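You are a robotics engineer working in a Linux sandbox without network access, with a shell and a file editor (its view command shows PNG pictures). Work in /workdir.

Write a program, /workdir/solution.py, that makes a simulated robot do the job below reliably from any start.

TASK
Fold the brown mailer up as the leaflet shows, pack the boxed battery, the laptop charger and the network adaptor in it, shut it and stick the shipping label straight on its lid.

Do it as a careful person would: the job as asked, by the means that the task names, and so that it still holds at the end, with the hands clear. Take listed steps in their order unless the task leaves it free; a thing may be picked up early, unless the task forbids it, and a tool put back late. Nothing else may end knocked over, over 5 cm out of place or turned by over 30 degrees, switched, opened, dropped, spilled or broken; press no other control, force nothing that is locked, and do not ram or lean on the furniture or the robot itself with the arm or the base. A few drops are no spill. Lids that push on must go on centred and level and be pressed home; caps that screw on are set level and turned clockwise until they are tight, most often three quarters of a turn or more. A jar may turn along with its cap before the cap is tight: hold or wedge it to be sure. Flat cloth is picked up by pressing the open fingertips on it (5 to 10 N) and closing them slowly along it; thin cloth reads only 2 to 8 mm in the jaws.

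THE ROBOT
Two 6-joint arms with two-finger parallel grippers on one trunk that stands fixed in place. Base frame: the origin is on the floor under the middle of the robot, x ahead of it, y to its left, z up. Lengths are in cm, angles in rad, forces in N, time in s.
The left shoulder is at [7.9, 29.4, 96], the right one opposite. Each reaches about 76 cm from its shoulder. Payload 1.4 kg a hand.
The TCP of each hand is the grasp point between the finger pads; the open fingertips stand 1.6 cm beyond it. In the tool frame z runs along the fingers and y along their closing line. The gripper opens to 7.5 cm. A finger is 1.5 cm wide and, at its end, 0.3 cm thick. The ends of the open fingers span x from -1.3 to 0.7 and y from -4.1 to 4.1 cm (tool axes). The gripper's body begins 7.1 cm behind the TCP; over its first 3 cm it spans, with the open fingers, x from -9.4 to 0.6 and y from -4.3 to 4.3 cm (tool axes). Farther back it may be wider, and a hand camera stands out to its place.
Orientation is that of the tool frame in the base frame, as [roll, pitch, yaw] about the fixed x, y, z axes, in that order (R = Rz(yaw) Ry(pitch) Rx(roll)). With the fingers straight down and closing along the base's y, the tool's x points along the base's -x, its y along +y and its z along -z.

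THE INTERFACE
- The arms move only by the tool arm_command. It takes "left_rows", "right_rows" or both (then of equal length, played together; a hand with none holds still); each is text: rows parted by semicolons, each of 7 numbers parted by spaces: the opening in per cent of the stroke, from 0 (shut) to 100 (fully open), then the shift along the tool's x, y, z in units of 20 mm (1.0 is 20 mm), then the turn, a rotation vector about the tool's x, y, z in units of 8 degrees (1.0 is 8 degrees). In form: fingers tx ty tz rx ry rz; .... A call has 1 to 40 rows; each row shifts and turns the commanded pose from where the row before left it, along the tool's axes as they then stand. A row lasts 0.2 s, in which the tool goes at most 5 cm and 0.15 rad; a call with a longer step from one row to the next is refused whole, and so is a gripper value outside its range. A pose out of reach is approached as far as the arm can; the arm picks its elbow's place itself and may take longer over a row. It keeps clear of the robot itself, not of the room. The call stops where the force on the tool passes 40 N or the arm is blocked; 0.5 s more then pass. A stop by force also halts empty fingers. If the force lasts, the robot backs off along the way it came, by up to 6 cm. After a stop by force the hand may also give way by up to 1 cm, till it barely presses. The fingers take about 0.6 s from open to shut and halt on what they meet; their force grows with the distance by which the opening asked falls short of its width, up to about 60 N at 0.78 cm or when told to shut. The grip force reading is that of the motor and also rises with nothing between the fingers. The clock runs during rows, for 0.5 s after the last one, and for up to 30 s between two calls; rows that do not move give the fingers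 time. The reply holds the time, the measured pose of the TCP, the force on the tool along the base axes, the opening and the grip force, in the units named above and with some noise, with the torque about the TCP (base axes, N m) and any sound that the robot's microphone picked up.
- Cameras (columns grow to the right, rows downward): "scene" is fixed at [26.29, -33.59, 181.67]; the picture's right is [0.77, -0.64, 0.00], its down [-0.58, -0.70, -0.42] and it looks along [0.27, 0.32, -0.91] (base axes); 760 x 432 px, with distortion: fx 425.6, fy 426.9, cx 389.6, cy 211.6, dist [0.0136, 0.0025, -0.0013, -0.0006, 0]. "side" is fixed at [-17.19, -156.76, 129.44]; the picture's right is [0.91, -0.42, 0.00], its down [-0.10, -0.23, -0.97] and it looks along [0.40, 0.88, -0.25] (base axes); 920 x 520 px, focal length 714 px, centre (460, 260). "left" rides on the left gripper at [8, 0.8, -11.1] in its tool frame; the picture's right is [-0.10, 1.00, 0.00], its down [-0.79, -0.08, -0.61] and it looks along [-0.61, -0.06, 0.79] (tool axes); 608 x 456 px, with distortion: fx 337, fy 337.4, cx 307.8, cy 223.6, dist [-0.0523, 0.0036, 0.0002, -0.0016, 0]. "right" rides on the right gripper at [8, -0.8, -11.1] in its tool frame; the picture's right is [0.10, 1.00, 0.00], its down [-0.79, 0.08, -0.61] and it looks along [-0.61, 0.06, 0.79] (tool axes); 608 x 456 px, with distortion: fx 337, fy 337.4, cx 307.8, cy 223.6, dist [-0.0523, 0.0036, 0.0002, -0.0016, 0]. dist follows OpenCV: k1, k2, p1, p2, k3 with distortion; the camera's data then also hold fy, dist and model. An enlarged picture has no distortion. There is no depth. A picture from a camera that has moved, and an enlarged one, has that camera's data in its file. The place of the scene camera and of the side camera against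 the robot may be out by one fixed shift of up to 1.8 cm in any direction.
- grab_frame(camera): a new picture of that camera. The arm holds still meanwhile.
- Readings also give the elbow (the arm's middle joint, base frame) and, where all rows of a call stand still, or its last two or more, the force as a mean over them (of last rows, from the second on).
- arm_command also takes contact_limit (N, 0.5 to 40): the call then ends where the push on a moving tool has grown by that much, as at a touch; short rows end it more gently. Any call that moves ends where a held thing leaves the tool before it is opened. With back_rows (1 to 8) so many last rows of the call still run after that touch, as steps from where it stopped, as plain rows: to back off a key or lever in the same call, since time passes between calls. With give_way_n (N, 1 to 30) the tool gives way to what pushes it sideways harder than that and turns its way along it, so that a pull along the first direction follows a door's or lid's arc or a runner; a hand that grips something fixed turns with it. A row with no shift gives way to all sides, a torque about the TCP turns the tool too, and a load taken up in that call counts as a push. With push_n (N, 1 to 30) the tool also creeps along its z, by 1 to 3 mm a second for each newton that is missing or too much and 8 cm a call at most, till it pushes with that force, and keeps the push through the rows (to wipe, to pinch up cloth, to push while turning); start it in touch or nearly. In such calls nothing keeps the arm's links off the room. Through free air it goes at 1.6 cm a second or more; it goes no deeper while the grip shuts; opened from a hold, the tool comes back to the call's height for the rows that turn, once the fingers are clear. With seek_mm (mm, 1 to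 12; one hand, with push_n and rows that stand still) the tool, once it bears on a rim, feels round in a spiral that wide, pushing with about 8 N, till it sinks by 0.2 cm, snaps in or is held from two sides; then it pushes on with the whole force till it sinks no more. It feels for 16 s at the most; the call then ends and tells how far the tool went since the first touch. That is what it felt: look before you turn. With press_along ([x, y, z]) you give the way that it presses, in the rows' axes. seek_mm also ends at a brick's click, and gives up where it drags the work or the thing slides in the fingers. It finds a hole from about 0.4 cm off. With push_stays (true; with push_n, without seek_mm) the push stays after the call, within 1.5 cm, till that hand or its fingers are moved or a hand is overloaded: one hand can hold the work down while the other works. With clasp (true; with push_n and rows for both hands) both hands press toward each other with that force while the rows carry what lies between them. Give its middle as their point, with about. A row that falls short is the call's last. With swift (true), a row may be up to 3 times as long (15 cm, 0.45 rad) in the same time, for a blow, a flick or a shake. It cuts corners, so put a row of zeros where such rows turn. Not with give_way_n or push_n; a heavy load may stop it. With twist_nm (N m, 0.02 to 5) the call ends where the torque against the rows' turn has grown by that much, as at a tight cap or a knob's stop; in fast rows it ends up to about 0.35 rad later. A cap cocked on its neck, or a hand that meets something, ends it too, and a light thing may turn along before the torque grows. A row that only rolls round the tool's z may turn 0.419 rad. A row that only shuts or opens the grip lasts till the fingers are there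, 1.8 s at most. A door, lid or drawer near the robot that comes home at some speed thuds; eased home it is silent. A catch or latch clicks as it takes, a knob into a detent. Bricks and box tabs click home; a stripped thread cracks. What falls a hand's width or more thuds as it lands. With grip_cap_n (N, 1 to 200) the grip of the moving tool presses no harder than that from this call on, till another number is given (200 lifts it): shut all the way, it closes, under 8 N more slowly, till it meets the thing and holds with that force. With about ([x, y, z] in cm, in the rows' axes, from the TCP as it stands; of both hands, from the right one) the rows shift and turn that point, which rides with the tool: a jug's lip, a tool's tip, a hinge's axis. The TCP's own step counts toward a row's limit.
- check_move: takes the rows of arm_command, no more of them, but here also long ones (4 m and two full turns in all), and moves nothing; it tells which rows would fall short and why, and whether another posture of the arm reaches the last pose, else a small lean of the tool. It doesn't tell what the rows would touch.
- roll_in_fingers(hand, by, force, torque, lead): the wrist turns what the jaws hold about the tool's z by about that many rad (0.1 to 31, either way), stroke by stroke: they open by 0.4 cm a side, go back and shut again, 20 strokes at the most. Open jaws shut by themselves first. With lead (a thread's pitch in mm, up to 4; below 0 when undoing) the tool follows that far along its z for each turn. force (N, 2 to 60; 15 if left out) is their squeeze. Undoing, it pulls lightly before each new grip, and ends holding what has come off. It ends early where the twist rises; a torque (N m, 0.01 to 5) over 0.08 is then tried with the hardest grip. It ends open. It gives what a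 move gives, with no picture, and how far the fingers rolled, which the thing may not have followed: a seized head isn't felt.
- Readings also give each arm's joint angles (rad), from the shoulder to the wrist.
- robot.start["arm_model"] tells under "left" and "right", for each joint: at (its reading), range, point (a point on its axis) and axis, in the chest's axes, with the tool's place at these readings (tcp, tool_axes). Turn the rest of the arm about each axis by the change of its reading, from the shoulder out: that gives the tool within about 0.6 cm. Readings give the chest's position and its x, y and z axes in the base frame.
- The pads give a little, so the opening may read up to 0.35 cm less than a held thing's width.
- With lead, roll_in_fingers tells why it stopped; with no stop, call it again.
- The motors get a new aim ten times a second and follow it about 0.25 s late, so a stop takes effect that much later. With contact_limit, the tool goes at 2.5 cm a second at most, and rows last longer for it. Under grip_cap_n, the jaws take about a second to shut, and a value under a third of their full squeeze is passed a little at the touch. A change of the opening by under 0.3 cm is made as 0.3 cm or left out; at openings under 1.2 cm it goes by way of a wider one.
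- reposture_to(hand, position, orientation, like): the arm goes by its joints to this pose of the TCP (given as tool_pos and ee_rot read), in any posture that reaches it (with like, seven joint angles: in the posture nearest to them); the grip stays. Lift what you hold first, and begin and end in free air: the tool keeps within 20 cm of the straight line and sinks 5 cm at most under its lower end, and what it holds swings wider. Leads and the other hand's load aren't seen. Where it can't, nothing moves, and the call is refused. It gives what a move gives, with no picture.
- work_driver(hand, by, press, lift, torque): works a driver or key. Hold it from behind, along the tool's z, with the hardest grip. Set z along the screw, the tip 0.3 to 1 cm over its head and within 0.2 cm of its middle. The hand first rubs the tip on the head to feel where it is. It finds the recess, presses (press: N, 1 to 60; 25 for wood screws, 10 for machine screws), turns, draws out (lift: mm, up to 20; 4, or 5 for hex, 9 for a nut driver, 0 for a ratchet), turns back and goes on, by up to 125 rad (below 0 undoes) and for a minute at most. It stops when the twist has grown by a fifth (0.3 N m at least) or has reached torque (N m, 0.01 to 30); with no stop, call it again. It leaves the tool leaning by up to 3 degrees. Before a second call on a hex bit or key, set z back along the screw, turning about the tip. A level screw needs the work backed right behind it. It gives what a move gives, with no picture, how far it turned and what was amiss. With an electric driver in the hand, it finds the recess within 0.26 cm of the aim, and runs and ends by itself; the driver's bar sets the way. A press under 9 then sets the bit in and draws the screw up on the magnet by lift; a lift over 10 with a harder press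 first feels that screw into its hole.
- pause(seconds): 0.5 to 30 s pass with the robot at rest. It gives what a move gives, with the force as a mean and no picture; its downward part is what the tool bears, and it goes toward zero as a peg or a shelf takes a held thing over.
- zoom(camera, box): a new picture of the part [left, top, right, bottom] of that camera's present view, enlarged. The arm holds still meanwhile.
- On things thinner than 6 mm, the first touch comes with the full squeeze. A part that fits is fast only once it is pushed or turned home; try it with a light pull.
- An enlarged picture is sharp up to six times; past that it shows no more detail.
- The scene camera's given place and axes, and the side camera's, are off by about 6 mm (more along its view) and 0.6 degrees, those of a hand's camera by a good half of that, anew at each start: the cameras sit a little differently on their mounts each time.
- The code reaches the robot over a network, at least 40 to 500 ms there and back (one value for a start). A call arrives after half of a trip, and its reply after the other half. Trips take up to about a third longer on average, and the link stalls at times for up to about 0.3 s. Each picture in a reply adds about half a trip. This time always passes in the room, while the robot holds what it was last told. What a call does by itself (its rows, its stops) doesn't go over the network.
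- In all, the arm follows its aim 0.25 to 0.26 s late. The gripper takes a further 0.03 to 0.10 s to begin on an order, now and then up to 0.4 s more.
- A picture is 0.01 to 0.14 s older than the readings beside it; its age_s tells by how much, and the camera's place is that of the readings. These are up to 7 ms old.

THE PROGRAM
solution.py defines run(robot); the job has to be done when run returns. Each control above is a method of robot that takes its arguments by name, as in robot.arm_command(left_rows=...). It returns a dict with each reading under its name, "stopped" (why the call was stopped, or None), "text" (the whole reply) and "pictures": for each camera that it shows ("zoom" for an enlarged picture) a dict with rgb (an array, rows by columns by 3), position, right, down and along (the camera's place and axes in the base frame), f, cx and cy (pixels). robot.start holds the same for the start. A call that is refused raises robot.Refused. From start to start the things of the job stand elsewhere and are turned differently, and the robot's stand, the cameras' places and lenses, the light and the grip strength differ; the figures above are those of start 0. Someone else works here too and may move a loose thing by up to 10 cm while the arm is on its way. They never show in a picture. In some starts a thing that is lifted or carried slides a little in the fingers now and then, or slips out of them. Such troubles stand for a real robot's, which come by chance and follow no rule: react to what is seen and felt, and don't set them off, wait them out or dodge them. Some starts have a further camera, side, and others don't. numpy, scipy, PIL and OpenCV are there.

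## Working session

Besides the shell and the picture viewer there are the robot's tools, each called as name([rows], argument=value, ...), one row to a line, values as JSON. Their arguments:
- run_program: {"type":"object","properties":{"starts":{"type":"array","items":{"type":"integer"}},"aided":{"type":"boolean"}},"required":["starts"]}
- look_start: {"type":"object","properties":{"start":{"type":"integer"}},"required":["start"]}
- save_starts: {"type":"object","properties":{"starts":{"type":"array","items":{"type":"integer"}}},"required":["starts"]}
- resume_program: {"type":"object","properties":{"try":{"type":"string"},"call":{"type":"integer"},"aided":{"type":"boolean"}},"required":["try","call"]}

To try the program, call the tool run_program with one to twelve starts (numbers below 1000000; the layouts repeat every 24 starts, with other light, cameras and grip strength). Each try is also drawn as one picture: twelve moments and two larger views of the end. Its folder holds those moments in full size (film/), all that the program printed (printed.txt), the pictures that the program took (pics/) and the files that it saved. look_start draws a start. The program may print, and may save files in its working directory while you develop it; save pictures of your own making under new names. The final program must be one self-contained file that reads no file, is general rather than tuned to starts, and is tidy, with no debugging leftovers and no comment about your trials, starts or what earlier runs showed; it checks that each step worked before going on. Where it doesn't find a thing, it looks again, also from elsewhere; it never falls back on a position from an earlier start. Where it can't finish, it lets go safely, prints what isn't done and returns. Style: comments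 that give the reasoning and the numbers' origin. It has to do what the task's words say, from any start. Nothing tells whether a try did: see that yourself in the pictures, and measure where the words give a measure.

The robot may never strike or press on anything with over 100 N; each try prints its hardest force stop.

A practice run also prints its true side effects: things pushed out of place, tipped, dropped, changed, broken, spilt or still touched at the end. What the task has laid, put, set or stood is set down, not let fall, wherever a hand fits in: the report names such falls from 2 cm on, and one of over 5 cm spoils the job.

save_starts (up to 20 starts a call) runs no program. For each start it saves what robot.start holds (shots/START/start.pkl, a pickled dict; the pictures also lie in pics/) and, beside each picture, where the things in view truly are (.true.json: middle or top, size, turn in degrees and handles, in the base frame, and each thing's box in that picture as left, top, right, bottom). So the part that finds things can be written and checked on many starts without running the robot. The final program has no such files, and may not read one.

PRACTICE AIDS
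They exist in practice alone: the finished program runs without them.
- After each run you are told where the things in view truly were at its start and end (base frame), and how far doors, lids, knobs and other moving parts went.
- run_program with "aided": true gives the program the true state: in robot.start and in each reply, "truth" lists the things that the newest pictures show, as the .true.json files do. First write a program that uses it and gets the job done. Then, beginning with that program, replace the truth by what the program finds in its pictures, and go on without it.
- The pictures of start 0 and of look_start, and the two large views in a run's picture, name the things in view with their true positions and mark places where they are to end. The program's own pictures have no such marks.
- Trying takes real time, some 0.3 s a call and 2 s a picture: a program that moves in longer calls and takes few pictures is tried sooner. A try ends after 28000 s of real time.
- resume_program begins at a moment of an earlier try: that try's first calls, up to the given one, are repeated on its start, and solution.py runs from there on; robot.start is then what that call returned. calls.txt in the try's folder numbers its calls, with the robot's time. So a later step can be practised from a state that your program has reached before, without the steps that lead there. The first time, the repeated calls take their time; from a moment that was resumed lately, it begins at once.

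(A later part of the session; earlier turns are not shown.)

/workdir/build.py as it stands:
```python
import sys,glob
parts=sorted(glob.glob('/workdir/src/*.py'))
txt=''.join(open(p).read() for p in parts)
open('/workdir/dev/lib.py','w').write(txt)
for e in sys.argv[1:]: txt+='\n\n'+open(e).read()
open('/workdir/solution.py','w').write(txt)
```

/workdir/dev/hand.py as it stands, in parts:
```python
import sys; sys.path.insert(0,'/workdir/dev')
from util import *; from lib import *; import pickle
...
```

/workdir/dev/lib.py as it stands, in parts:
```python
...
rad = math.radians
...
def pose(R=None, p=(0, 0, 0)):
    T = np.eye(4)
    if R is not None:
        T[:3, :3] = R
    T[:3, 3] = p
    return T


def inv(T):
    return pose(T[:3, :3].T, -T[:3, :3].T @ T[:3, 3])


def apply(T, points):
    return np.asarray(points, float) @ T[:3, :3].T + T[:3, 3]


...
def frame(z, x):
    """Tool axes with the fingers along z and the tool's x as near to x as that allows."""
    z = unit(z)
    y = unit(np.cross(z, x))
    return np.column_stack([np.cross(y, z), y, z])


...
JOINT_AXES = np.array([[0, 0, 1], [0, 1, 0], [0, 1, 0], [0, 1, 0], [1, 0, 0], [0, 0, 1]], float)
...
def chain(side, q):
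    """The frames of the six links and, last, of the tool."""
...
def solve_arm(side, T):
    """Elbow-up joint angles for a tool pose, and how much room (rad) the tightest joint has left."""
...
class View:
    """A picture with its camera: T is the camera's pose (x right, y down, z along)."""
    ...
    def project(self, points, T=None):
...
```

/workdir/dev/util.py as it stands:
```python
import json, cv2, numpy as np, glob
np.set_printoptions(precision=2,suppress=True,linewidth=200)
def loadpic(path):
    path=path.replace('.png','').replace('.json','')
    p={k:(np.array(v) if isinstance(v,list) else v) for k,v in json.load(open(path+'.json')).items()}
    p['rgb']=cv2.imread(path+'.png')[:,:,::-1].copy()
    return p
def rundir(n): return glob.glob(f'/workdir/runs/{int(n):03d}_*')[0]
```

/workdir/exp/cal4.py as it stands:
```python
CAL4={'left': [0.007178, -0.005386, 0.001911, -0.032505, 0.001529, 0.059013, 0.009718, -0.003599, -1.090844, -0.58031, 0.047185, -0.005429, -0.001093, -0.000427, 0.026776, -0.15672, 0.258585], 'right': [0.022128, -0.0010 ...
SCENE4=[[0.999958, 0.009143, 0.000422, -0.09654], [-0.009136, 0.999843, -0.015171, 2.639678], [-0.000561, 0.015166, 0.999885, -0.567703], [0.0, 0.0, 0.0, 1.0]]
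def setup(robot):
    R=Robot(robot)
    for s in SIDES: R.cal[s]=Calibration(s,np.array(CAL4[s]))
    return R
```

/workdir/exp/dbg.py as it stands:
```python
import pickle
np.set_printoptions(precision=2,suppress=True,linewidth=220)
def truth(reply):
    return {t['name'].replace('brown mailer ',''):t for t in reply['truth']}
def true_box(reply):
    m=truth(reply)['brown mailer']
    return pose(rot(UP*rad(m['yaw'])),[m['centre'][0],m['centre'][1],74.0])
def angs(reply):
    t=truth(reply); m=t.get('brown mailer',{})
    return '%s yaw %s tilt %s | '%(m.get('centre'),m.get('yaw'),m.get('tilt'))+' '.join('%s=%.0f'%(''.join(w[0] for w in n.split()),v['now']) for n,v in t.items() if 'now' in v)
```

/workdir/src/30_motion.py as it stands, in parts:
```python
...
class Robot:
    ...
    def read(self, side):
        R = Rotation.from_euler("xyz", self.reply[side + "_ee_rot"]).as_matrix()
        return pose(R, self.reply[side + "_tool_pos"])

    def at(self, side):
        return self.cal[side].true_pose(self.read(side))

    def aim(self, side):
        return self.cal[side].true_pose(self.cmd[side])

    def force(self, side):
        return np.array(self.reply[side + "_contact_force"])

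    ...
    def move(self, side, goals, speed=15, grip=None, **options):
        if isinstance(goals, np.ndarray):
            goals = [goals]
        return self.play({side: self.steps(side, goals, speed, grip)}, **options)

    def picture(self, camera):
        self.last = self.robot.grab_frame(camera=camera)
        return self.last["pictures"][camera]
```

View /workdir/pics/hand.png

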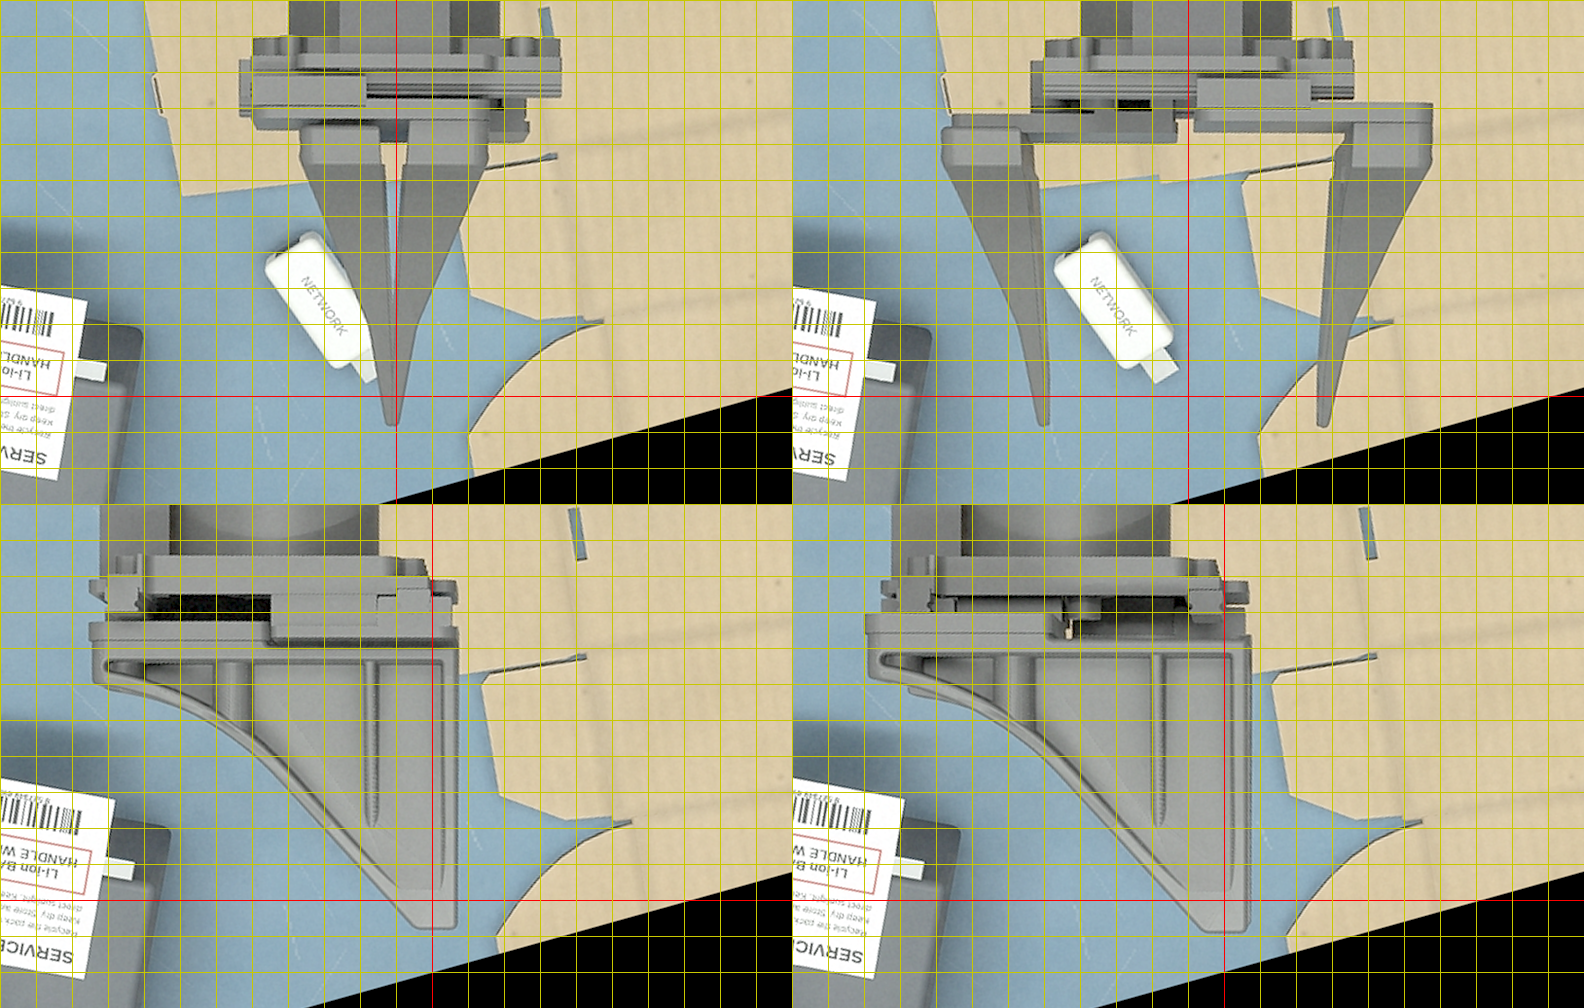

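```bash
cd /workdir; cat >> exp/dbg.py <<'EOF'
TIP=np.array([0,0,0.9])
def hand(B,p,z,x,tip=TIP):
    Rm=frame(z,x); return B@pose(Rm,np.array(p,float)-Rm@tip)
def say(R,B,side,tag='',tip=TIP):
    T=inv(B)@R.at(side); A=inv(B)@R.aim(side)
    print(tag,side[0],'t=%.0f'%R.reply['clock'],'tip',apply(T,tip),'aim',apply(A,tip),'F',R.force(side)@B[:3,:3],'w',R.reply[side+'_gripper_width'],R.reply['stopped'] or '',R.reply.get('sound') or '', '|',angs(R.reply) if 'truth' in R.reply else '')
def shot(R,B,cam='scene',p=(0,4,3),r=30):
    v=View(R.robot.start['pictures'][cam]) if not hasattr(R,'views') else R.views[cam]
    P=apply(B,p); c=v.project(P); h=r*v.f[0]/np.linalg.norm(P-v.T[:3,3])
    R.last=R.robot.zoom(camera=cam,box=[float(max(0,c[0]-h)),float(max(0,c[1]-h*.57)),float(min(v.size[0],c[0]+h)),float(min(v.size[1],c[1]+h*.57))])
    return R.last['pictures']['zoom']
EOF
cat > exp/e.py <<'EOF'
def run(robot):
    R=setup(robot); B=true_box(robot.start)
    zr,xr=[-.3,.35,-1],[.7,-.7,0]
    R.move('right',hand(B,[4,0,8],zr,xr),grip=0)
    R.move('right',hand(B,[4,0,2],zr,xr)); say(R,B,'right')
    for z in (1.2,.9,.6,.3,0,-.3,-.6,-1,-1.5):
        R.move('right',[hand(B,[4,0,z],zr,xr)]*3); say(R,B,'right')
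    zl,xl=[1,0,-1],[0,-1,0]
    R.move('left',hand(B,[-27,2.5,8],zl,xl),grip=0)
    for z in (2,1,.6,.3,0,-.3):
        R.move('left',[hand(B,[-27,2.5,z],zl,xl)]*3); say(R,B,'left')
    for x in (-26,-25.5,-25,-24.5,-24,-23.5):
        R.move('left',[hand(B,[x,2.5,-.1],zl,xl)]*2,speed=3); say(R,B,'left')
    shot(R,B,'side',(-15,0,3),20)
    for a in (3,6,10,20,30):
        R.move('left',[hand(B,[-10.3-13.2*np.cos(rad(a)),2.5,13.2*np.sin(rad(a))],zl,xl)]*2,speed=3); say(R,B,'left',a)
    shot(R,B,'side',(-15,0,3),20)
EOF
python3 build.py exp/dbg.py exp/cal4.py exp/e.py
```

```text
(no output)
```

run_program(starts=[4], aided=true)

```text
start 4: the program ran to its end; ended at 40 s after 31 calls; force stops 0; side effects: sp box is still touched; picture: runs/008_start4/film.png
truly, at the start (base frame, cm): brown mailer middle [45.3, 2.2, 74.1], turned -81.0 degrees; boxed battery middle [56.8, 41.1, 74.8], turned -91.0 degrees; brown mailer inside top [45.7, 2.2, 74.3], turned -81.0 degrees; laptop charger middle [33.1, 35.3, 75.1], turned 85.0 degrees; network adaptor middle [58.2, -16.3, 74.8], turned 33.0 degrees; shipping label middle [58.4, -30.0, 81.5], turned -102.0 degrees; brown mailer left front ear middle [35.1, 12.9, 74.1], turned to -0.0 degrees (shut 90.0, open 0.0); brown mailer left inner wall middle [42.0, 23.8, 74.1], turned to 0.0 degrees (shut 90.0, open 0.0); brown mailer left wall top middle [42.6, 19.9, 74.1], turned to 0.0 degrees (shut 90.0, open 0.0); brown mailer left outer wall middle [43.2, 16.0, 74.1], turned to -0.0 degrees (shut 90.0, open 0.0); brown mailer left back ear middle [51.7, 15.4, 74.1], turned to 0.0 degrees (shut 90.0, open 0.0); brown mailer front wall middle [36.8, 0.9, 74.1], turned to -0.0 degrees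 (shut 90.0, open 0.0); brown mailer left lid wing middle [60.1, 16.4, 74.1], turned to 0.0 degrees (shut 90.0, open 0.0); brown mailer back wall middle [53.7, 3.4, 74.1], turned to -0.0 degrees (shut 90.0, open 0.0); brown mailer right inner wall middle [48.5, -19.5, 74.1], turned to 0.0 degrees (shut 90.0, open 0.0); brown mailer right front ear middle [38.8, -11.1, 74.1], turned to -0.0 degrees (shut 90.0, open 0.0)
truly, at the end (base frame, cm): brown mailer middle [45.3, 2.1, 74.1], turned -81.0 degrees; boxed battery middle [56.8, 41.1, 74.8], turned -91.0 degrees; brown mailer inside top [45.7, 2.2, 74.3], turned -81.0 degrees; laptop charger middle [33.1, 35.3, 75.1], turned 85.0 degrees; network adaptor middle [58.2, -16.3, 74.8], turned 33.0 degrees; shipping label middle [58.4, -30.0, 81.5], turned -102.0 degrees; brown mailer left inner wall middle [42.0, 23.8, 74.2], turned to 0.0 degrees (shut 90.0, open 0.0); brown mailer left wall top middle [42.6, 19.9, 74.2], turned to -0.0 degrees (shut 90.0, open 0.0); brown mailer front wall middle [36.9, 0.9, 74.2], turned to 0.0 degrees (shut 90.0, open 0.0); brown mailer back wall middle [53.8, 3.4, 74.2], turned to 0.0 degrees (shut 90.0, open 0.0); brown mailer right outer wall middle [47.4, -11.7, 74.1], turned to 0.0 degrees (shut 90.0, open 0.0); brown mailer left outer wall middle [43.2, 16.0, 74.2], turned to 0.0 degrees (shut 90.0, open 0.0); brown mailer right front ear middle [38.8, -11.1, 74.2], turned to 0.0 degrees (shut 90.0, open 0.0); brown mailer right back ear middle [55.4, -8.6, 74.2], turned to 0.0 degrees (shut 90.0, open 0.0); brown mailer left back ear middle [51.8, 15.4, 74.2], turned to 0.0 degrees (shut 90.0, open 0.0); brown mailer right wall top middle [48.0, -15.6, 74.1], turned to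 0.0 degrees (shut 90.0, open 0.0)
truly, parts that move: brown mailer left front ear turns from 90 (shut) to 0 (open) degrees: -0 at the start, -0 to -0 on the way, 0 at the end; brown mailer left inner wall turns from 90 (shut) to 0 (open) degrees: 0 at the start, 0 to 0 on the way, 0 at the end; brown mailer left wall top turns from 90 (shut) to 0 (open) degrees: 0 at the start, 0 to 0 on the way, -0 at the end; brown mailer left outer wall turns from 90 (shut) to 0 (open) degrees: -0 at the start, -0 to -0 on the way, 0 at the end; brown mailer left back ear turns from 90 (shut) to 0 (open) degrees: 0 at the start, 0 to 0 on the way, 0 at the end; brown mailer front wall turns from 90 (shut) to 0 (open) degrees: -0 at the start, -0 to -0 on the way, 0 at the end; brown mailer left lid wing turns from 90 (shut) to 0 (open) degrees: 0 at the start, 0 to 0 on the way, 0 at the end; brown mailer back wall turns from 90 (shut) to 0 (open) degrees: -0 at the start, -0 to -0 on the way, 0 at the end
rbe=0 rwt=-0 low=0 lbe=0
 l t=25 tip [-27.06   2.61   0.91] aim [-27.    2.5   0. ] F [ 0.8  -3.27  4.2 ] w 0.0   | [45.3, 2.2, 74.1] yaw -81.0 tilt 0 | liw=-0 fw=0 bw=0 row=0 lwt=-0 rfe=0 rbe=0 rwt=-0 low=0 lbe=0
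 l t=26 tip [-27.     2.64   0.89] aim [-27.    2.5  -0.3] F [-0.28 -1.78  4.6 ] w 0.0   | [45.3, 2.2, 74.1] yaw -81.0 tilt 0 | liw=-0 fw=0 bw=0 row=0 lwt=-0 rfe=0 rbe=0 rwt=-0 low=0 lbe=0
 l t=28 tip [-26.86   2.7    0.9 ] aim [-26.    2.5  -0.1] F [-5.5   1.68  3.6 ] w 0.0   | [45.3, 2.2, 74.1] yaw -81.0 tilt 0 | liw=-0 fw=0 bw=0 row=0 lwt=-0 rfe=0 rbe=0 rwt=-0 low=0 lbe=0
 l t=29 tip [-26.72   2.76   0.89] aim [-25.5   2.5  -0.1] F [-6.92  1.7   3.7 ] w 0.0   | [45.3, 2.2, 74.1] yaw -81.0 tilt 0 | liw=-0 fw=0 bw=0 row=0 lwt=-0 rfe=0 rbe=0 rwt=-0 low=0 lbe=0
 l t=30 tip [-26.38   2.86   0.88] aim [-25.    2.5  -0.1] F [-7.8   1.24  4.9 ] w 0.0   | [45.3, 2.2, 74.1] yaw -81.0 tilt 0 | liw=-0 lwt=-0 fw=0 bw=0 row=0 rfe=0 rbe=0 low=0 rwt=-0 lbe=0
 l t=31 tip [-25.91   3.01   0.92] aim [-24.5   2.5  -0.1] F [-6.89  2.51  4.9 ] w 0.0   | [45.3, 2.2, 74.1] yaw -81.0 tilt 0 | liw=0 lwt=-0 fw=0 bw=0 row=0 rfe=0 rbe=0 low=0 rwt=-0 lbe=0
 l t=32 tip [-25.86   3.02   0.91] aim [-24.    2.5  -0.1] F [-8.86  1.61  5.4 ] w 0.0   | [45.3, 2.2, 74.1] yaw -81.0 tilt 0 | liw=0 lwt=-0 fw=0 bw=0 row=0 rfe=0 rbe=0 low=0 rwt=-0 lbe=0
 l t=33 tip [-25.81   3.04   0.89] aim [-23.5   2.5  -0.1] F [-11.42   0.8    6.  ] w 0.0   | [45.3, 2.2, 74.1] yaw -81.0 tilt 0 | liw=0 lwt=-0 fw=0 bw=0 row=0 rfe=0 rbe=0 low=0 rwt=-0 lbe=0
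3 l t=34 tip [-25.79   3.04   0.94] aim [-23.48   2.5    0.69] F [-10.22   3.24   3.4 ] w 0.0   | [45.3, 2.2, 74.1] yaw -81.0 tilt 0 | liw=0 lwt=-0 fw=0 bw=0 row=0 rfe=0 rbe=0 low=0 rwt=-0 lbe=0
6 l t=36 tip [-25.8    2.85   1.01] aim [-23.43   2.5    1.38] F [-8.48  2.05 -0.1 ] w 0.0   | [45.3, 2.2, 74.1] yaw -81.0 tilt 0 | liw=0 lwt=-0 fw=0 bw=0 row=0 rfe=0 rbe=0 low=0 rwt=-0 lbe=0
10 l t=37 tip [-23.65   2.55   1.78] aim [-23.3    2.5    2.29] F [-0.73  1.13 -0.1 ] w 0.0   | [45.3, 2.1, 74.1] yaw -81.0 tilt 0 | liw=0 lwt=-0 fw=0 bw=0 row=0 low=0 rfe=0 rbe=0 lbe=0 rwt=0
20 l t=38 tip [-23.02   2.44   3.95] aim [-22.7    2.5    4.51] F [-0.49  1.39 -0.4 ] w 0.0   | [45.3, 2.1, 74.1] yaw -81.0 tilt 0 | liw=0 lwt=-0 fw=0 bw=0 row=0 low=0 rfe=0 rbe=0 lbe=0 rwt=0
30 l t=40 tip [-22.01   2.52   6.12] aim [-21.73   2.5    6.6 ] F [-0.64  2.33 -2.8 ] w 0.0   | [45.3, 2.1, 74.1] yaw -81.0 tilt 0 | liw=0 lwt=-0 fw=0 bw=0 row=0 low=0 rfe=0 rbe=0 lbe=0 rwt=0
```

```bash
cd /workdir; cut -c1-110 runs/008_start4/printed.txt | head -17; cat >> exp/dbg.py <<'EOF'
import builtins
_log=[]
def print(*a,**k):
    with open('log.txt','a') as f: builtins.print(*a,file=f)
EOF
cat > dev/last <<'EOF'
#!/bin/bash
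ls -d /workdir/runs/* | sort -V | tail -1
EOF
chmod +x dev/last
cat > dev/sheet.py <<'EOF'
import sys; sys.path.insert(0,'/workdir/dev')
from util import *
import os
# usage: sheet.py run pattern cols width [first last]
d=rundir(sys.argv[1]); fs=sorted(glob.glob(d+'/pics/*'+sys.argv[2]+'.png'),key=lambda f:int(os.path.basename(f).split('_')[0])); cols=int(sys.argv[3]); w=int(sys.argv[4])
fs=[f for f in fs if not os.path.basename(f).startswith('000')]
if len(sys.argv)>5: fs=eval('fs['+sys.argv[5]+']') if ':' in sys.argv[5] else [fs[int(i)] for i in sys.argv[5].split(',')]
ims=[]
for f in fs:
    im=cv2.imread(f); im=cv2.resize(im,(w,int(w*im.shape[0]/im.shape[1])),interpolation=cv2.INTER_AREA); cv2.putText(im,os.path.basename(f)[:-4],(3,14),0,.5,(0,255,255),1); ims.append(im)
h=max(i.shape[0] for i in ims); ims=[np.pad(i,((0,h-i.shape[0]),(0,0),(0,0))) for i in ims]
while len(ims)%cols: ims.append(ims[0]*0)
cv2.imwrite('/workdir/pics/sheet.png',np.vstack([np.hstack(ims[i:i+cols]) for i in range(0,len(ims),cols)]))
EOF
python3 dev/sheet.py 8 zoom 2 800
```

```text
 r t=5 tip [4.03 0.3  2.31] aim [ 4. -0.  2.] F [-0.75  1.03  2.1 ] w 0.0   | [45.3, 2.2, 74.1] yaw -81.0 tilt
 r t=6 tip [3.98 0.22 1.51] aim [ 4.  -0.   1.2] F [ 0.11 -1.23  1.7 ] w 0.0   | [45.3, 2.2, 74.1] yaw -81.0 t
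 r t=8 tip [3.99 0.23 1.27] aim [4.  0.  0.9] F [0.26 0.36 1.2 ] w 0.0   | [45.3, 2.2, 74.1] yaw -81.0 tilt 0 
 r t=9 tip [3.98 0.22 1.17] aim [ 4.  -0.   0.6] F [0.02 1.41 1.3 ] w 0.0   | [45.3, 2.2, 74.1] yaw -81.0 tilt
 r t=10 tip [3.99 0.23 1.14] aim [ 4.  -0.   0.3] F [0.01 0.71 3.3 ] w 0.0   | [45.3, 2.2, 74.1] yaw -81.0 til
 r t=11 tip [4.   0.24 1.12] aim [ 4. -0.  0.] F [ 0.93 -0.55  4.7 ] w 0.0   | [45.3, 2.2, 74.1] yaw -81.0 til
 r t=13 tip [3.99 0.21 1.12] aim [ 4.  -0.  -0.3] F [ 1.67 -1.58  6.  ] w 0.0   | [45.3, 2.2, 74.1] yaw -81.0 
 r t=14 tip [4.01 0.21 1.1 ] aim [ 4.  -0.  -0.6] F [ 1.14 -3.02  7.2 ] w 0.0   | [45.3, 2.2, 74.1] yaw -81.0 
 r t=15 tip [3.98 0.21 1.07] aim [ 4. -0. -1.] F [ 1.45 -2.36  8.8 ] w 0.0   | [45.3, 2.2, 74.1] yaw -81.0 til
 r t=16 tip [4.02 0.22 1.03] aim [ 4.  -0.  -1.5] F [ 1.77 -2.91 11.7 ] w 0.0   | [45.3, 2.2, 74.1] yaw -81.0 
 l t=20 tip [-27.06   2.66   2.23] aim [-27.    2.5   2. ] F [-0.85 -0.27  0.3 ] w 0.0   | [45.3, 2.2, 74.1] y
 l t=21 tip [-27.07   2.58   1.24] aim [-27.    2.5   1. ] F [-0.02 -0.1   0.6 ] w 0.0   | [45.3, 2.2, 74.1] y
 l t=23 tip [-27.07   2.59   0.94] aim [-27.    2.5   0.6] F [ 0.53 -1.1   2.2 ] w 0.0   | [45.3, 2.2, 74.1] y
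 l t=24 tip [-27.07   2.6    0.93] aim [-27.    2.5   0.3] F [ 0.43 -1.79  3.2 ] w 0.0   | [45.3, 2.2, 74.1] y
 l t=25 tip [-27.06   2.61   0.91] aim [-27.    2.5   0. ] F [ 0.8  -3.27  4.2 ] w 0.0   | [45.3, 2.2, 74.1] y
 l t=26 tip [-27.     2.64   0.89] aim [-27.    2.5  -0.3] F [-0.28 -1.78  4.6 ] w 0.0   | [45.3, 2.2, 74.1] y
 l t=28 tip [-26.86   2.7    0.9 ] aim [-26.    2.5  -0.1] F [-5.5   1.68  3.6 ] w 0.0   | [45.3, 2.2, 74.1] y
```

View /workdir/pics/sheet.png

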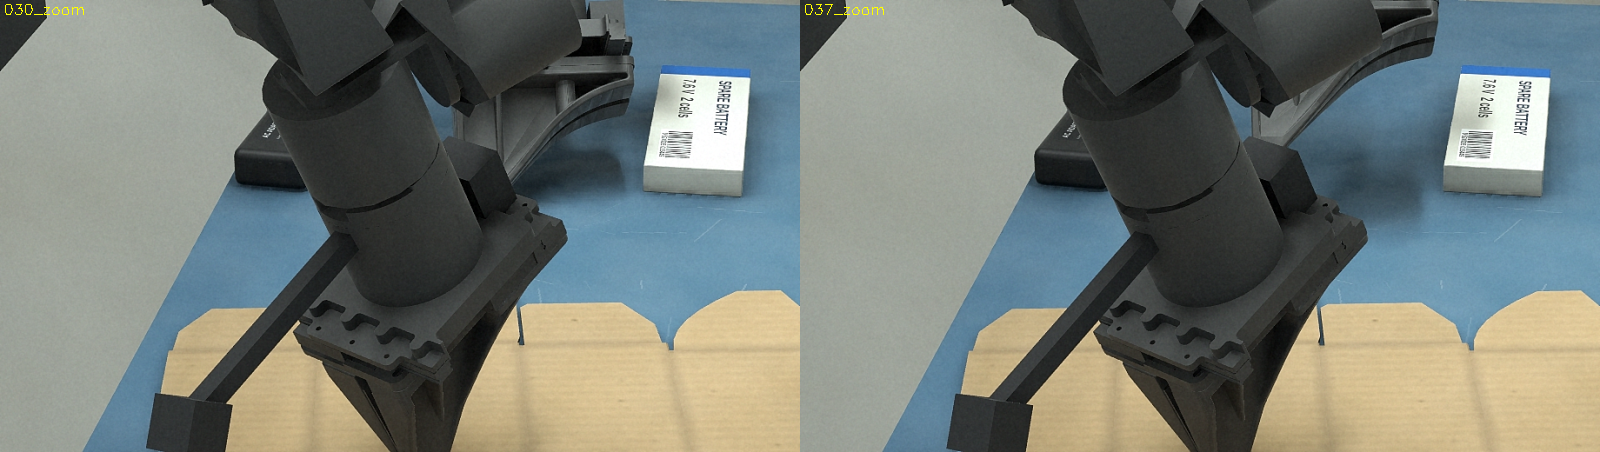

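```bash
cd /workdir; sed -i 's/TIP=np.array(\[0,0,0.9\])/TIP=np.array([0,0,1.6])/' exp/dbg.py
cat > exp/e.py <<'EOF'
def ang(R,n): return truth(R.reply).get(n,{}).get('now',np.nan)
def run(robot):
    R=setup(robot); B=true_box(robot.start)
    zr,xr=[-.3,.35,-1],[.7,-.7,0]
    R.move('right',hand(B,[4,0,8],zr,xr),grip=0)
    R.move('right',hand(B,[4,0,2],zr,xr))
    R.move('right',hand(B,[4,0,-2],zr,xr),speed=3); say(R,B,'right')
    for tilt in (5,15,25):
        zl,xl=[np.tan(rad(tilt)),0,-1],[0,-1,0]
        R.move('left',hand(B,[-27,2.5,4],zl,xl),grip=0)
        for z in (1,.3,-.1):
            R.move('left',[hand(B,[-26.5,2.5,z],zl,xl)]*3); say(R,B,'left')
        for x in (-25,-24):
            R.move('left',[hand(B,[x,2.5,-.1],zl,xl)]*2,speed=3); say(R,B,'left')
        for a in (3,6,10,20):
            R.move('left',[hand(B,[-10.3-13.7*np.cos(rad(a)),2.5,13.7*np.sin(rad(a))],zl,xl)]*2,speed=3); say(R,B,'left',a)
        if ang(R,'left outer wall')>3: break
    shot(R,B,'side',(-15,0,3),20); R.picture('left')
EOF
python3 build.py exp/dbg.py exp/cal4.py exp/e.py
```

```text
(no output)
```

run_program(starts=[4], aided=true)

```text
start 4: the program ran to its end; ended at 22 s after 15 calls; force stops 0; side effects: sp box is still touched; sp box left inner is still touched; picture: runs/009_start4/film.png
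truly, at the start (base frame, cm): brown mailer middle [45.3, 2.2, 74.1], turned -81.0 degrees; boxed battery middle [56.8, 41.1, 74.8], turned -91.0 degrees; brown mailer inside top [45.7, 2.2, 74.3], turned -81.0 degrees; laptop charger middle [33.1, 35.3, 75.1], turned 85.0 degrees; network adaptor middle [58.2, -16.3, 74.8], turned 33.0 degrees; shipping label middle [58.4, -30.0, 81.5], turned -102.0 degrees; brown mailer left front ear middle [35.1, 12.9, 74.1], turned to -0.0 degrees (shut 90.0, open 0.0); brown mailer left inner wall middle [42.0, 23.8, 74.1], turned to 0.0 degrees (shut 90.0, open 0.0); brown mailer left wall top middle [42.6, 19.9, 74.1], turned to 0.0 degrees (shut 90.0, open 0.0); brown mailer left outer wall middle [43.2, 16.0, 74.1], turned to -0.0 degrees (shut 90.0, open 0.0); brown mailer left back ear middle [51.7, 15.4, 74.1], turned to 0.0 degrees (shut 90.0, open 0.0); brown mailer front wall middle [36.8, 0.9, 74.1], turned to -0.0 degrees (shut 90.0, open 0.0); brown mailer left lid wing middle [60.1, 16.4, 74.1], turned to 0.0 degrees (shut 90.0, open 0.0); brown mailer back wall middle [53.7, 3.4, 74.1], turned to -0.0 degrees (shut 90.0, open 0.0); brown mailer right inner wall middle [48.5, -19.5, 74.1], turned to 0.0 degrees (shut 90.0, open 0.0); brown mailer right front ear middle [38.8, -11.1, 74.1], turned to -0.0 degrees (shut 90.0, open 0.0)
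truly, at the end (base frame, cm): brown mailer middle [45.3, 2.2, 74.1], turned -81.0 degrees; boxed battery middle [56.8, 41.1, 74.8], turned -91.0 degrees; brown mailer inside top [45.7, 2.2, 74.3], turned -81.0 degrees; laptop charger middle [33.1, 35.3, 75.1], turned 85.0 degrees; network adaptor middle [58.2, -16.3, 74.8], turned 33.0 degrees; shipping label middle [58.4, -30.0, 81.5], turned -102.0 degrees; brown mailer left inner wall middle [42.0, 23.4, 76.7], turned to 8.7 degrees (shut 90.0, open 0.0); brown mailer left wall top middle [42.6, 19.9, 75.1], turned to 9.2 degrees (shut 90.0, open 0.0); brown mailer front wall middle [36.8, 0.9, 74.1], turned to 0.0 degrees (shut 90.0, open 0.0); brown mailer right outer wall middle [47.4, -11.7, 74.1], turned to 0.0 degrees (shut 90.0, open 0.0); brown mailer back wall middle [53.7, 3.5, 74.1], turned to 0.0 degrees (shut 90.0, open 0.0); brown mailer right front ear middle [38.8, -11.1, 74.1], turned to 0.0 degrees (shut 90.0, open 0.0); brown mailer right back ear middle [55.4, -8.6, 74.1], turned to 0.0 degrees (shut 90.0, open 0.0); brown mailer left outer wall middle [43.2, 16.0, 74.6], turned to 6.7 degrees (shut 90.0, open 0.0); brown mailer right wall top middle [48.0, -15.6, 74.1], turned to -0.0 degrees (shut 90.0, open 0.0); brown mailer left back ear middle [51.7, 15.4, 74.2], turned to 0.0 degrees (shut 90.0, open 0.0)
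truly, parts that move: brown mailer left front ear turns from 90 (shut) to 0 (open) degrees: -0 at the start, -0 to -0 on the way, 0 at the end; brown mailer left inner wall turns from 90 (shut) to 0 (open) degrees: 0 at the start, 0 to 8.7 on the way, 8.7 at the end; brown mailer left wall top turns from 90 (shut) to 0 (open) degrees: 0 at the start, 0 to 9.2 on the way, 9.2 at the end; brown mailer left outer wall turns from 90 (shut) to 0 (open) degrees: -0 at the start, -0 to 6.7 on the way, 6.7 at the end; brown mailer left back ear turns from 90 (shut) to 0 (open) degrees: 0 at the start, 0 to 0 on the way, 0 at the end; brown mailer front wall turns from 90 (shut) to 0 (open) degrees: -0 at the start, -0 to -0 on the way, 0 at the end; brown mailer left lid wing turns from 90 (shut) to 0 (open) degrees: 0 at the start, 0 to 0 on the way, 0 at the end; brown mailer back wall turns from 90 (shut) to 0 (open) degrees: -0 at the start, -0 to -0 on the way, 0 at the end
```

```bash
cd /workdir; cut -c1-170 $(dev/last)/log.txt
```

```text
 r t=7 tip [3.99 0.21 0.37] aim [ 4. -0. -2.] F [ 2.3  -5.32 11.7 ] w 0.0   | [45.3, 2.2, 74.1] yaw -81.0 tilt 0 | fw=0 row=0 bw=0 rfe=0 rbe=0 rwt=-0 riw=-0 l=-0 low=-0 l
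 l t=11 tip [-26.62   2.5    1.37] aim [-26.5   2.5   1. ] F [-0.2   0.03  0.9 ] w 0.0   | [45.3, 2.2, 74.1] yaw -81.0 tilt 0 | liw=-0 lwt=-0 fw=0 row=0 bw=0 rfe=0 rbe=0 
 l t=12 tip [-26.56   2.5    0.63] aim [-26.5   2.5   0.3] F [-0.15 -5.44  0.9 ] w 0.0   | [45.3, 2.2, 74.1] yaw -81.0 tilt 0 | liw=-0 lwt=-0 fw=0 row=0 bw=0 rfe=0 rbe=0 
 l t=13 tip [-26.58   2.42   0.22] aim [-26.5   2.5  -0.1] F [-1.66 -2.17  2.3 ] w 0.0   | [45.3, 2.2, 74.1] yaw -81.0 tilt 0 | liw=-0 lwt=-0 fw=0 row=0 bw=0 rfe=0 rbe=0 
 l t=15 tip [-25.54   2.58   0.23] aim [-25.    2.5  -0.1] F [-0.33  8.15 -0.6 ] w 0.0   | [45.3, 2.2, 74.1] yaw -81.0 tilt 0 | liw=0 lwt=-0 fw=0 row=0 bw=0 rfe=0 rbe=0 l
 l t=16 tip [-25.48   2.55   0.21] aim [-24.    2.5  -0.1] F [-3.48 -2.18  1.5 ] w 0.0   | [45.3, 2.2, 74.1] yaw -81.0 tilt 0 | liw=0 lwt=-0 fw=0 row=0 bw=0 rfe=0 rbe=0 l
3 l t=17 tip [-25.48   2.5    0.32] aim [-23.98   2.5    0.72] F [-4.15 -0.66 -0.2 ] w 0.0   | [45.3, 2.2, 74.1] yaw -81.0 tilt 0 | liw=0 lwt=0 fw=0 row=0 bw=0 rfe=0 rbe=
6 l t=19 tip [-25.48   2.5    0.79] aim [-23.92   2.5    1.43] F [-3.62  0.78 -0.8 ] w 0.0   | [45.3, 2.2, 74.1] yaw -81.0 tilt 0 | liw=1 lwt=1 fw=0 row=0 bw=0 rfe=0 rbe=
10 l t=20 tip [-25.36   2.5    1.81] aim [-23.79   2.5    2.38] F [-2.77  0.44 -2.1 ] w 0.0   | [45.3, 2.2, 74.1] yaw -81.0 tilt 0 | liw=3 lwt=3 fw=0 row=0 bw=0 rfe=0 rbe
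20 l t=22 tip [-24.72   2.54   4.27] aim [-23.17   2.5    4.69] F [-2.02  9.63 -1.2 ] w 0.0   | [45.3, 2.2, 74.1] yaw -81.0 tilt 0 | liw=9 lwt=9 fw=0 row=0 bw=0 rfe=0 rbe
```

```bash
cd /workdir; cat >> exp/dbg.py <<'EOF'
def ang(R,n): return truth(R.reply).get(n,{}).get('now',np.nan)
EOF
cat > exp/e.py <<'EOF'
def run(robot):
    R=setup(robot); B=true_box(robot.start)
    zr,xr=[-.6,.2,-1],[.5,-.85,0]
    R.move('right',hand(B,[7,3.8,8],zr,xr),grip=0)
    R.move('right',hand(B,[7,3.8,2],zr,xr))
    R.move('right',hand(B,[7,3.8,-2],zr,xr),speed=3); say(R,B,'right')
    zl,xl=[.2,.12,-1],[-1,0,0]
    X=-6
    def H(y,z): return hand(B,[X,y,z],zl,xl)
    R.move('left',H(-13.5,4),grip=0)
    R.move('left',[H(-13.5,-.1),H(-11,-.1)],speed=4); say(R,B,'left')
    def P(a):
        if a<=55: return H(-4.9-6.2*np.cos(rad(a)),6.2*np.sin(rad(a))+.3*(a>0))
        return H(-4.9-5.8*np.cos(rad(a))-.6*np.sin(rad(a)),5.8*np.sin(rad(a))-.6*np.cos(rad(a)))
    R.move('left',[P(a) for a in range(5,31,5)],speed=4); say(R,B,'left',30)
    R.move('left',[P(a) for a in range(35,56,5)],speed=4); say(R,B,'left',55)
    for A in (60,90,105,120,140,160):
        R.move('left',[P(a) for a in range(60,A+1,5)]+[P(A)]*2,speed=6); say(R,B,'left',A)
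        R.move('left',[P(a) for a in range(A,59,-5)]+[H(-13,3.5)],speed=8); say(R,B,'left','back')
        R.reply=robot.pause(seconds=10); say(R,B,'left','10s')
    R.reply=robot.pause(seconds=30); say(R,B,'left','30s')
    shot(R,B,'side',(0,0,3),20); R.picture('left')
EOF
python3 build.py exp/dbg.py exp/cal4.py exp/e.py
```

```text
(no output)
```

run_program(starts=[4], aided=true)

```text
start 4: the program ran to its end; ended at 158 s after 28 calls; force stops 0; side effects: sp box is still touched; picture: runs/010_start4/film.png
truly, at the start (base frame, cm): brown mailer middle [45.3, 2.2, 74.1], turned -81.0 degrees; boxed battery middle [56.8, 41.1, 74.8], turned -91.0 degrees; brown mailer inside top [45.7, 2.2, 74.3], turned -81.0 degrees; laptop charger middle [33.1, 35.3, 75.1], turned 85.0 degrees; network adaptor middle [58.2, -16.3, 74.8], turned 33.0 degrees; shipping label middle [58.4, -30.0, 81.5], turned -102.0 degrees; brown mailer left front ear middle [35.1, 12.9, 74.1], turned to -0.0 degrees (shut 90.0, open 0.0); brown mailer left inner wall middle [42.0, 23.8, 74.1], turned to 0.0 degrees (shut 90.0, open 0.0); brown mailer left wall top middle [42.6, 19.9, 74.1], turned to 0.0 degrees (shut 90.0, open 0.0); brown mailer left outer wall middle [43.2, 16.0, 74.1], turned to -0.0 degrees (shut 90.0, open 0.0); brown mailer left back ear middle [51.7, 15.4, 74.1], turned to 0.0 degrees (shut 90.0, open 0.0); brown mailer front wall middle [36.8, 0.9, 74.1], turned to -0.0 degrees (shut 90.0, open 0.0); brown mailer left lid wing middle [60.1, 16.4, 74.1], turned to 0.0 degrees (shut 90.0, open 0.0); brown mailer back wall middle [53.7, 3.4, 74.1], turned to -0.0 degrees (shut 90.0, open 0.0); brown mailer right inner wall middle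 [48.5, -19.5, 74.1], turned to 0.0 degrees (shut 90.0, open 0.0); brown mailer right front ear middle [38.8, -11.1, 74.1], turned to -0.0 degrees (shut 90.0, open 0.0)
truly, at the end (base frame, cm): brown mailer middle [45.4, 2.3, 74.1], turned -82.0 degrees; boxed battery middle [56.8, 41.1, 74.8], turned -91.0 degrees; brown mailer inside top [45.8, 2.4, 74.3], turned -82.0 degrees; laptop charger middle [33.1, 35.3, 75.1], turned 85.0 degrees; network adaptor middle [58.2, -16.3, 74.8], turned 33.0 degrees; shipping label middle [58.4, -30.0, 81.5], turned -102.0 degrees; brown mailer right back ear middle [55.5, -8.5, 74.2], turned to 0.0 degrees (shut 90.0, open 0.0); brown mailer right outer wall middle [47.5, -11.5, 74.1], turned to 0.0 degrees (shut 90.0, open 0.0); brown mailer left front ear middle [35.3, 13.1, 74.2], turned to 0.0 degrees (shut 90.0, open 0.0); brown mailer front wall middle [37.0, 1.0, 74.2], turned to -0.0 degrees (shut 90.0, open 0.0); brown mailer back wall middle [53.9, 3.6, 74.1], turned to 0.0 degrees (shut 90.0, open 0.0); brown mailer right wall top middle [48.0, -15.5, 74.2], turned to -0.0 degrees (shut 90.0, open 0.0); brown mailer right front ear middle [38.9, -11.0, 74.2], turned to 0.0 degrees (shut 90.0, open 0.0); brown mailer right lid wing middle [63.8, -6.9, 74.2], turned to 0.0 degrees (shut 90.0, open 0.0); brown mailer right inner wall middle [48.6, -19.3, 74.2], turned to -0.0 degrees (shut 90.0, open 0.0); brown mailer lid middle [62.1, 4.8, 74.1], turned to -0.0 degrees (shut 90.0, open 0.0)
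truly, parts that move: brown mailer left front ear turns from 90 (shut) to 0 (open) degrees: -0 at the start, -0 to -0 on the way, 0 at the end; brown mailer left inner wall turns from 90 (shut) to 0 (open) degrees: 0 at the start, 0 to 0 on the way, 0 at the end; brown mailer left wall top turns from 90 (shut) to 0 (open) degrees: 0 at the start, 0 to 0 on the way, -0 at the end; brown mailer left outer wall turns from 90 (shut) to 0 (open) degrees: -0 at the start, -0 to -0 on the way, -0 at the end; brown mailer left back ear turns from 90 (shut) to 0 (open) degrees: 0 at the start, 0 to 0 on the way, 0 at the end; brown mailer front wall turns from 90 (shut) to 0 (open) degrees: -0 at the start, -0 to -0 on the way, -0 at the end; brown mailer left lid wing turns from 90 (shut) to 0 (open) degrees: 0 at the start, 0 to 0 on the way, 0 at the end; brown mailer back wall turns from 90 (shut) to 0 (open) degrees: -0 at the start, -0 to -0 on the way, 0 at the end
```

```bash
cd /workdir; cut -c1-170 $(dev/last)/log.txt
```

```text
 r t=7 tip [7.01 4.07 0.48] aim [ 7.   3.8 -2. ] F [ 1.56 -3.59  9.5 ] w 0.0   | [45.3, 2.2, 74.1] yaw -81.0 tilt 0 | rbe=0 row=0 bw=0 rwt=-0 rfe=0 rlw=0 riw=-0 fw=-0 l=0
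 l t=13 tip [ -5.97 -12.92   0.12] aim [ -6.  -11.   -0.1] F [-4.38 -9.74  6.7 ] w 0.0   | [45.3, 2.2, 74.1] yaw -81.0 tilt 0 | rbe=0 row=0 lfe=-0 fw=-0 bw=0 rwt=-0 rfe=0
30 l t=15 tip [ -5.86 -10.78   2.96] aim [ -6.   -10.27   3.4 ] F [ 1.33  0.7  -1.7 ] w 0.0   | [45.3, 2.2, 74.1] yaw -82.0 tilt 0 | rbe=0 row=0 fw=0 lfe=0 bw=0 rwt=-0 rf
55 l t=16 tip [-5.98 -8.81  5.04] aim [-6.   -8.46  5.38] F [-0.48 -1.75 -1.6 ] w 0.0   | [45.3, 2.2, 74.1] yaw -82.0 tilt 0 | rbe=0 row=0 lfe=0 fw=0 bw=0 rwt=-0 rfe=0 lo
60 l t=18 tip [-5.88 -8.55  4.84] aim [-6.   -8.32  4.72] F [-1.23 -0.72  0.3 ] w 0.0   | [45.3, 2.2, 74.1] yaw -82.0 tilt 0 | rbe=0 row=0 fw=0 lfe=0 bw=0 rwt=-0 rfe=0 lo
back l t=19 tip [ -6.08 -13.07   3.35] aim [ -6.  -13.    3.5] F [ 2.39  2.96 -1.4 ] w 0.0   | [45.3, 2.2, 74.1] yaw -82.0 tilt 0 | rbe=0 row=0 lfe=0 fw=0 bw=0 rwt=-0 rfe
10s l t=30 tip [ -6.09 -13.09   3.34] aim [ -6.  -13.    3.5] F [ 1.83  1.33 -1.  ] w 0.0   | [45.3, 2.2, 74.1] yaw -82.0 tilt 0 | rbe=0 row=0 lfe=0 fw=-0 bw=0 rwt=-0 rfe
90 l t=33 tip [-6.11 -5.45  6.07] aim [-6.  -5.5  5.8] F [-1.19 -1.74  0.7 ] w 0.0   | [45.3, 2.2, 74.1] yaw -82.0 tilt 0 | rbe=0 row=0 bw=0 lfe=0 fw=-0 rwt=-0 low=-0 rfe
back l t=36 tip [ -6.08 -13.02   3.3 ] aim [ -6.  -13.    3.5] F [ 3.81  2.33 -1.5 ] w 0.0   | [45.3, 2.2, 74.1] yaw -82.0 tilt 0 | rbe=0 row=0 lfe=0 fw=-0 bw=0 rwt=-0 rf
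10s l t=46 tip [ -6.08 -13.03   3.3 ] aim [ -6.  -13.    3.5] F [ 1.24  1.42 -0.8 ] w 0.0   | [45.3, 2.2, 74.1] yaw -82.0 tilt 0 | rbe=0 row=0 lfe=0 fw=-0 bw=0 rwt=-0 rfe
105 l t=50 tip [-6.1  -3.92  5.87] aim [-6.   -3.98  5.76] F [-0.7  -1.21  0.9 ] w 0.0   | [45.3, 2.2, 74.1] yaw -82.0 tilt 0 | rbe=0 row=0 bw=0 lfe=0 fw=-0 rwt=-0 low=-0
back l t=54 tip [ -6.16 -12.96   3.64] aim [ -6.  -13.    3.5] F [ 3.23  2.53 -0.9 ] w 0.0   | [45.3, 2.2, 74.1] yaw -82.0 tilt 0 | rbe=0 row=0 lfe=0 fw=-0 bw=0 rwt=-0 rf
10s l t=64 tip [ -6.16 -12.97   3.62] aim [ -6.  -13.    3.5] F [0.5  1.24 0.3 ] w 0.0   | [45.3, 2.2, 74.1] yaw -82.0 tilt 0 | rbe=0 row=0 lfe=0 fw=-0 bw=0 rwt=-0 rfe=0 
120 l t=69 tip [-6.02 -2.43  5.56] aim [-6.   -2.52  5.32] F [-1.95 -2.73  0.7 ] w 0.0   | [45.3, 2.2, 74.1] yaw -82.0 tilt 0 | rbe=0 row=0 bw=0 lfe=0 low=-0 rwt=-0 fw=-0
back l t=73 tip [ -5.96 -12.91   3.54] aim [ -6.  -13.    3.5] F [1.75 2.76 0.  ] w 0.0   | [45.4, 2.2, 74.1] yaw -82.0 tilt 0 | rbe=0 row=0 lfe=0 fw=-0 bw=0 rwt=-0 rfe=0
10s l t=84 tip [ -5.99 -12.92   3.54] aim [ -6.  -13.    3.5] F [ 1.53  1.38 -0.3 ] w 0.0   | [45.4, 2.3, 74.1] yaw -82.0 tilt 0 | rbe=0 row=0 lfe=0 fw=-0 bw=0 rwt=-0 rfe
140 l t=89 tip [-6.12 -0.74  4.48] aim [-6.   -0.84  4.19] F [-1.55 -1.48  0.  ] w 0.0   | [45.4, 2.3, 74.1] yaw -82.0 tilt 0 | rbe=0 row=0 bw=0 low=-0 rwt=-0 lfe=0 fw=-0
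back l t=94 tip [ -6.04 -12.97   3.55] aim [ -6.  -13.    3.5] F [ 5.45  5.62 -1.2 ] w 0.0   | [45.4, 2.3, 74.1] yaw -82.0 tilt 0 | rbe=0 row=0 lfe=0 fw=-0 bw=0 rwt=-0 rf
10s l t=104 tip [ -6.08 -12.99   3.53] aim [ -6.  -13.    3.5] F [ 1.26  0.91 -0.1 ] w 0.0   | [45.4, 2.3, 74.1] yaw -82.0 tilt 0 | rbe=0 row=0 lfe=0 fw=-0 bw=0 rwt=-0 rf
160 l t=110 tip [-6.13  0.34  2.94] aim [-6.    0.35  2.55] F [-1.66 -2.17 -0.7 ] w 0.0   | [45.4, 2.3, 74.1] yaw -82.0 tilt 0 | rbe=0 row=0 low=-0 bw=0 rwt=-0 lbe=0 lfe=
back l t=116 tip [ -6.07 -12.99   3.46] aim [ -6.  -13.    3.5] F [ 3.53  3.09 -1.3 ] w 0.0   | [45.4, 2.3, 74.1] yaw -82.0 tilt 0 | rbe=0 row=0 lfe=0 fw=-0 bw=0 rwt=-0 r
10s l t=127 tip [ -6.12 -13.01   3.46] aim [ -6.  -13.    3.5] F [ 1.12  1.95 -0.9 ] w 0.0   | [45.4, 2.3, 74.1] yaw -82.0 tilt 0 | rbe=0 row=0 lfe=0 fw=-0 bw=0 rwt=-0 rf
30s l t=157 tip [ -6.15 -13.02   3.48] aim [ -6.  -13.    3.5] F [ 1.72  0.64 -1.  ] w 0.0   | [45.4, 2.3, 74.1] yaw -82.0 tilt 0 | rbe=0 row=0 lfe=0 fw=-0 bw=0 rwt=-0 rf
```

```bash
cd /workdir; cat > exp/e.py <<'EOF'
def run(robot):
    R=setup(robot); log=[]; rng=np.random.default_rng(0); W=pose(p=(0,0,74))
    for side,p,z,x in (('right',[36,-36],[0,0,-1],[-1,0,0]),('right',[40,-28],[.4,.4,-1],[-.3,-1,0]),('left',[42,34],[.3,-.5,-1],[-1,-.3,0])):
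        H=lambda d: hand(W,np.r_[p,0]+d,z,x)
        R.move(side,H([0,0,10]),grip=0); R.move(side,H([0,0,2])); R.move(side,H([0,0,-2]),speed=3)
        for k in range(14):
            d=np.r_[rng.uniform(-1.2,1.2,2),rng.uniform(-4,-1.5)]
            R.move(side,[H(d)]*4,speed=4)
            r=R.reply
            log.append(dict(side=side,cmd=R.cmd[side],read=R.read(side),F=r.get(side+'_mean force',R.force(side)),M=r[side+'_ft_torque']))
        R.move(side,H([0,0,20]))
    print(r['text'])
    pickle.dump(log,open('log.pkl','wb'))
EOF
python3 build.py exp/dbg.py exp/cal4.py exp/e.py
cat > dev/stiff.py <<'EOF'
import sys; sys.path.insert(0,'/workdir/dev')
from util import *; from lib import *; import pickle
L=pickle.load(open(rundir(sys.argv[1])+'/log.pkl','rb'))
D=[];Tq=[]
for l in L:
    s=l['side']; q=solve_arm(s,l['read'])[0]; dq=solve_arm(s,l['cmd'])[0]-q; F=chain(s,q); p=F[-1][:3,3]
    ax=[F[j][:3,:3]@JOINT_AXES[j] for j in range(6)]
    tau=[-(np.cross(ax[j],(p-F[j][:3,3])/100)@l['F']+ax[j]@l['M']) for j in range(6)]
    D.append(dq);Tq.append(tau)
D=np.array(D);Tq=np.array(Tq)
for k in range(3):
  d=D[k*14:k*14+14];t=Tq[k*14:k*14+14]
  for j in range(6):
    a=np.polyfit(d[:,j],t[:,j],1); print(k,j,a,'res',np.std(t[:,j]-np.polyval(a,d[:,j])).round(3),'range',d[:,j].min().round(3),d[:,j].max().round(3))
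EOF
```

```text
(no output)
```

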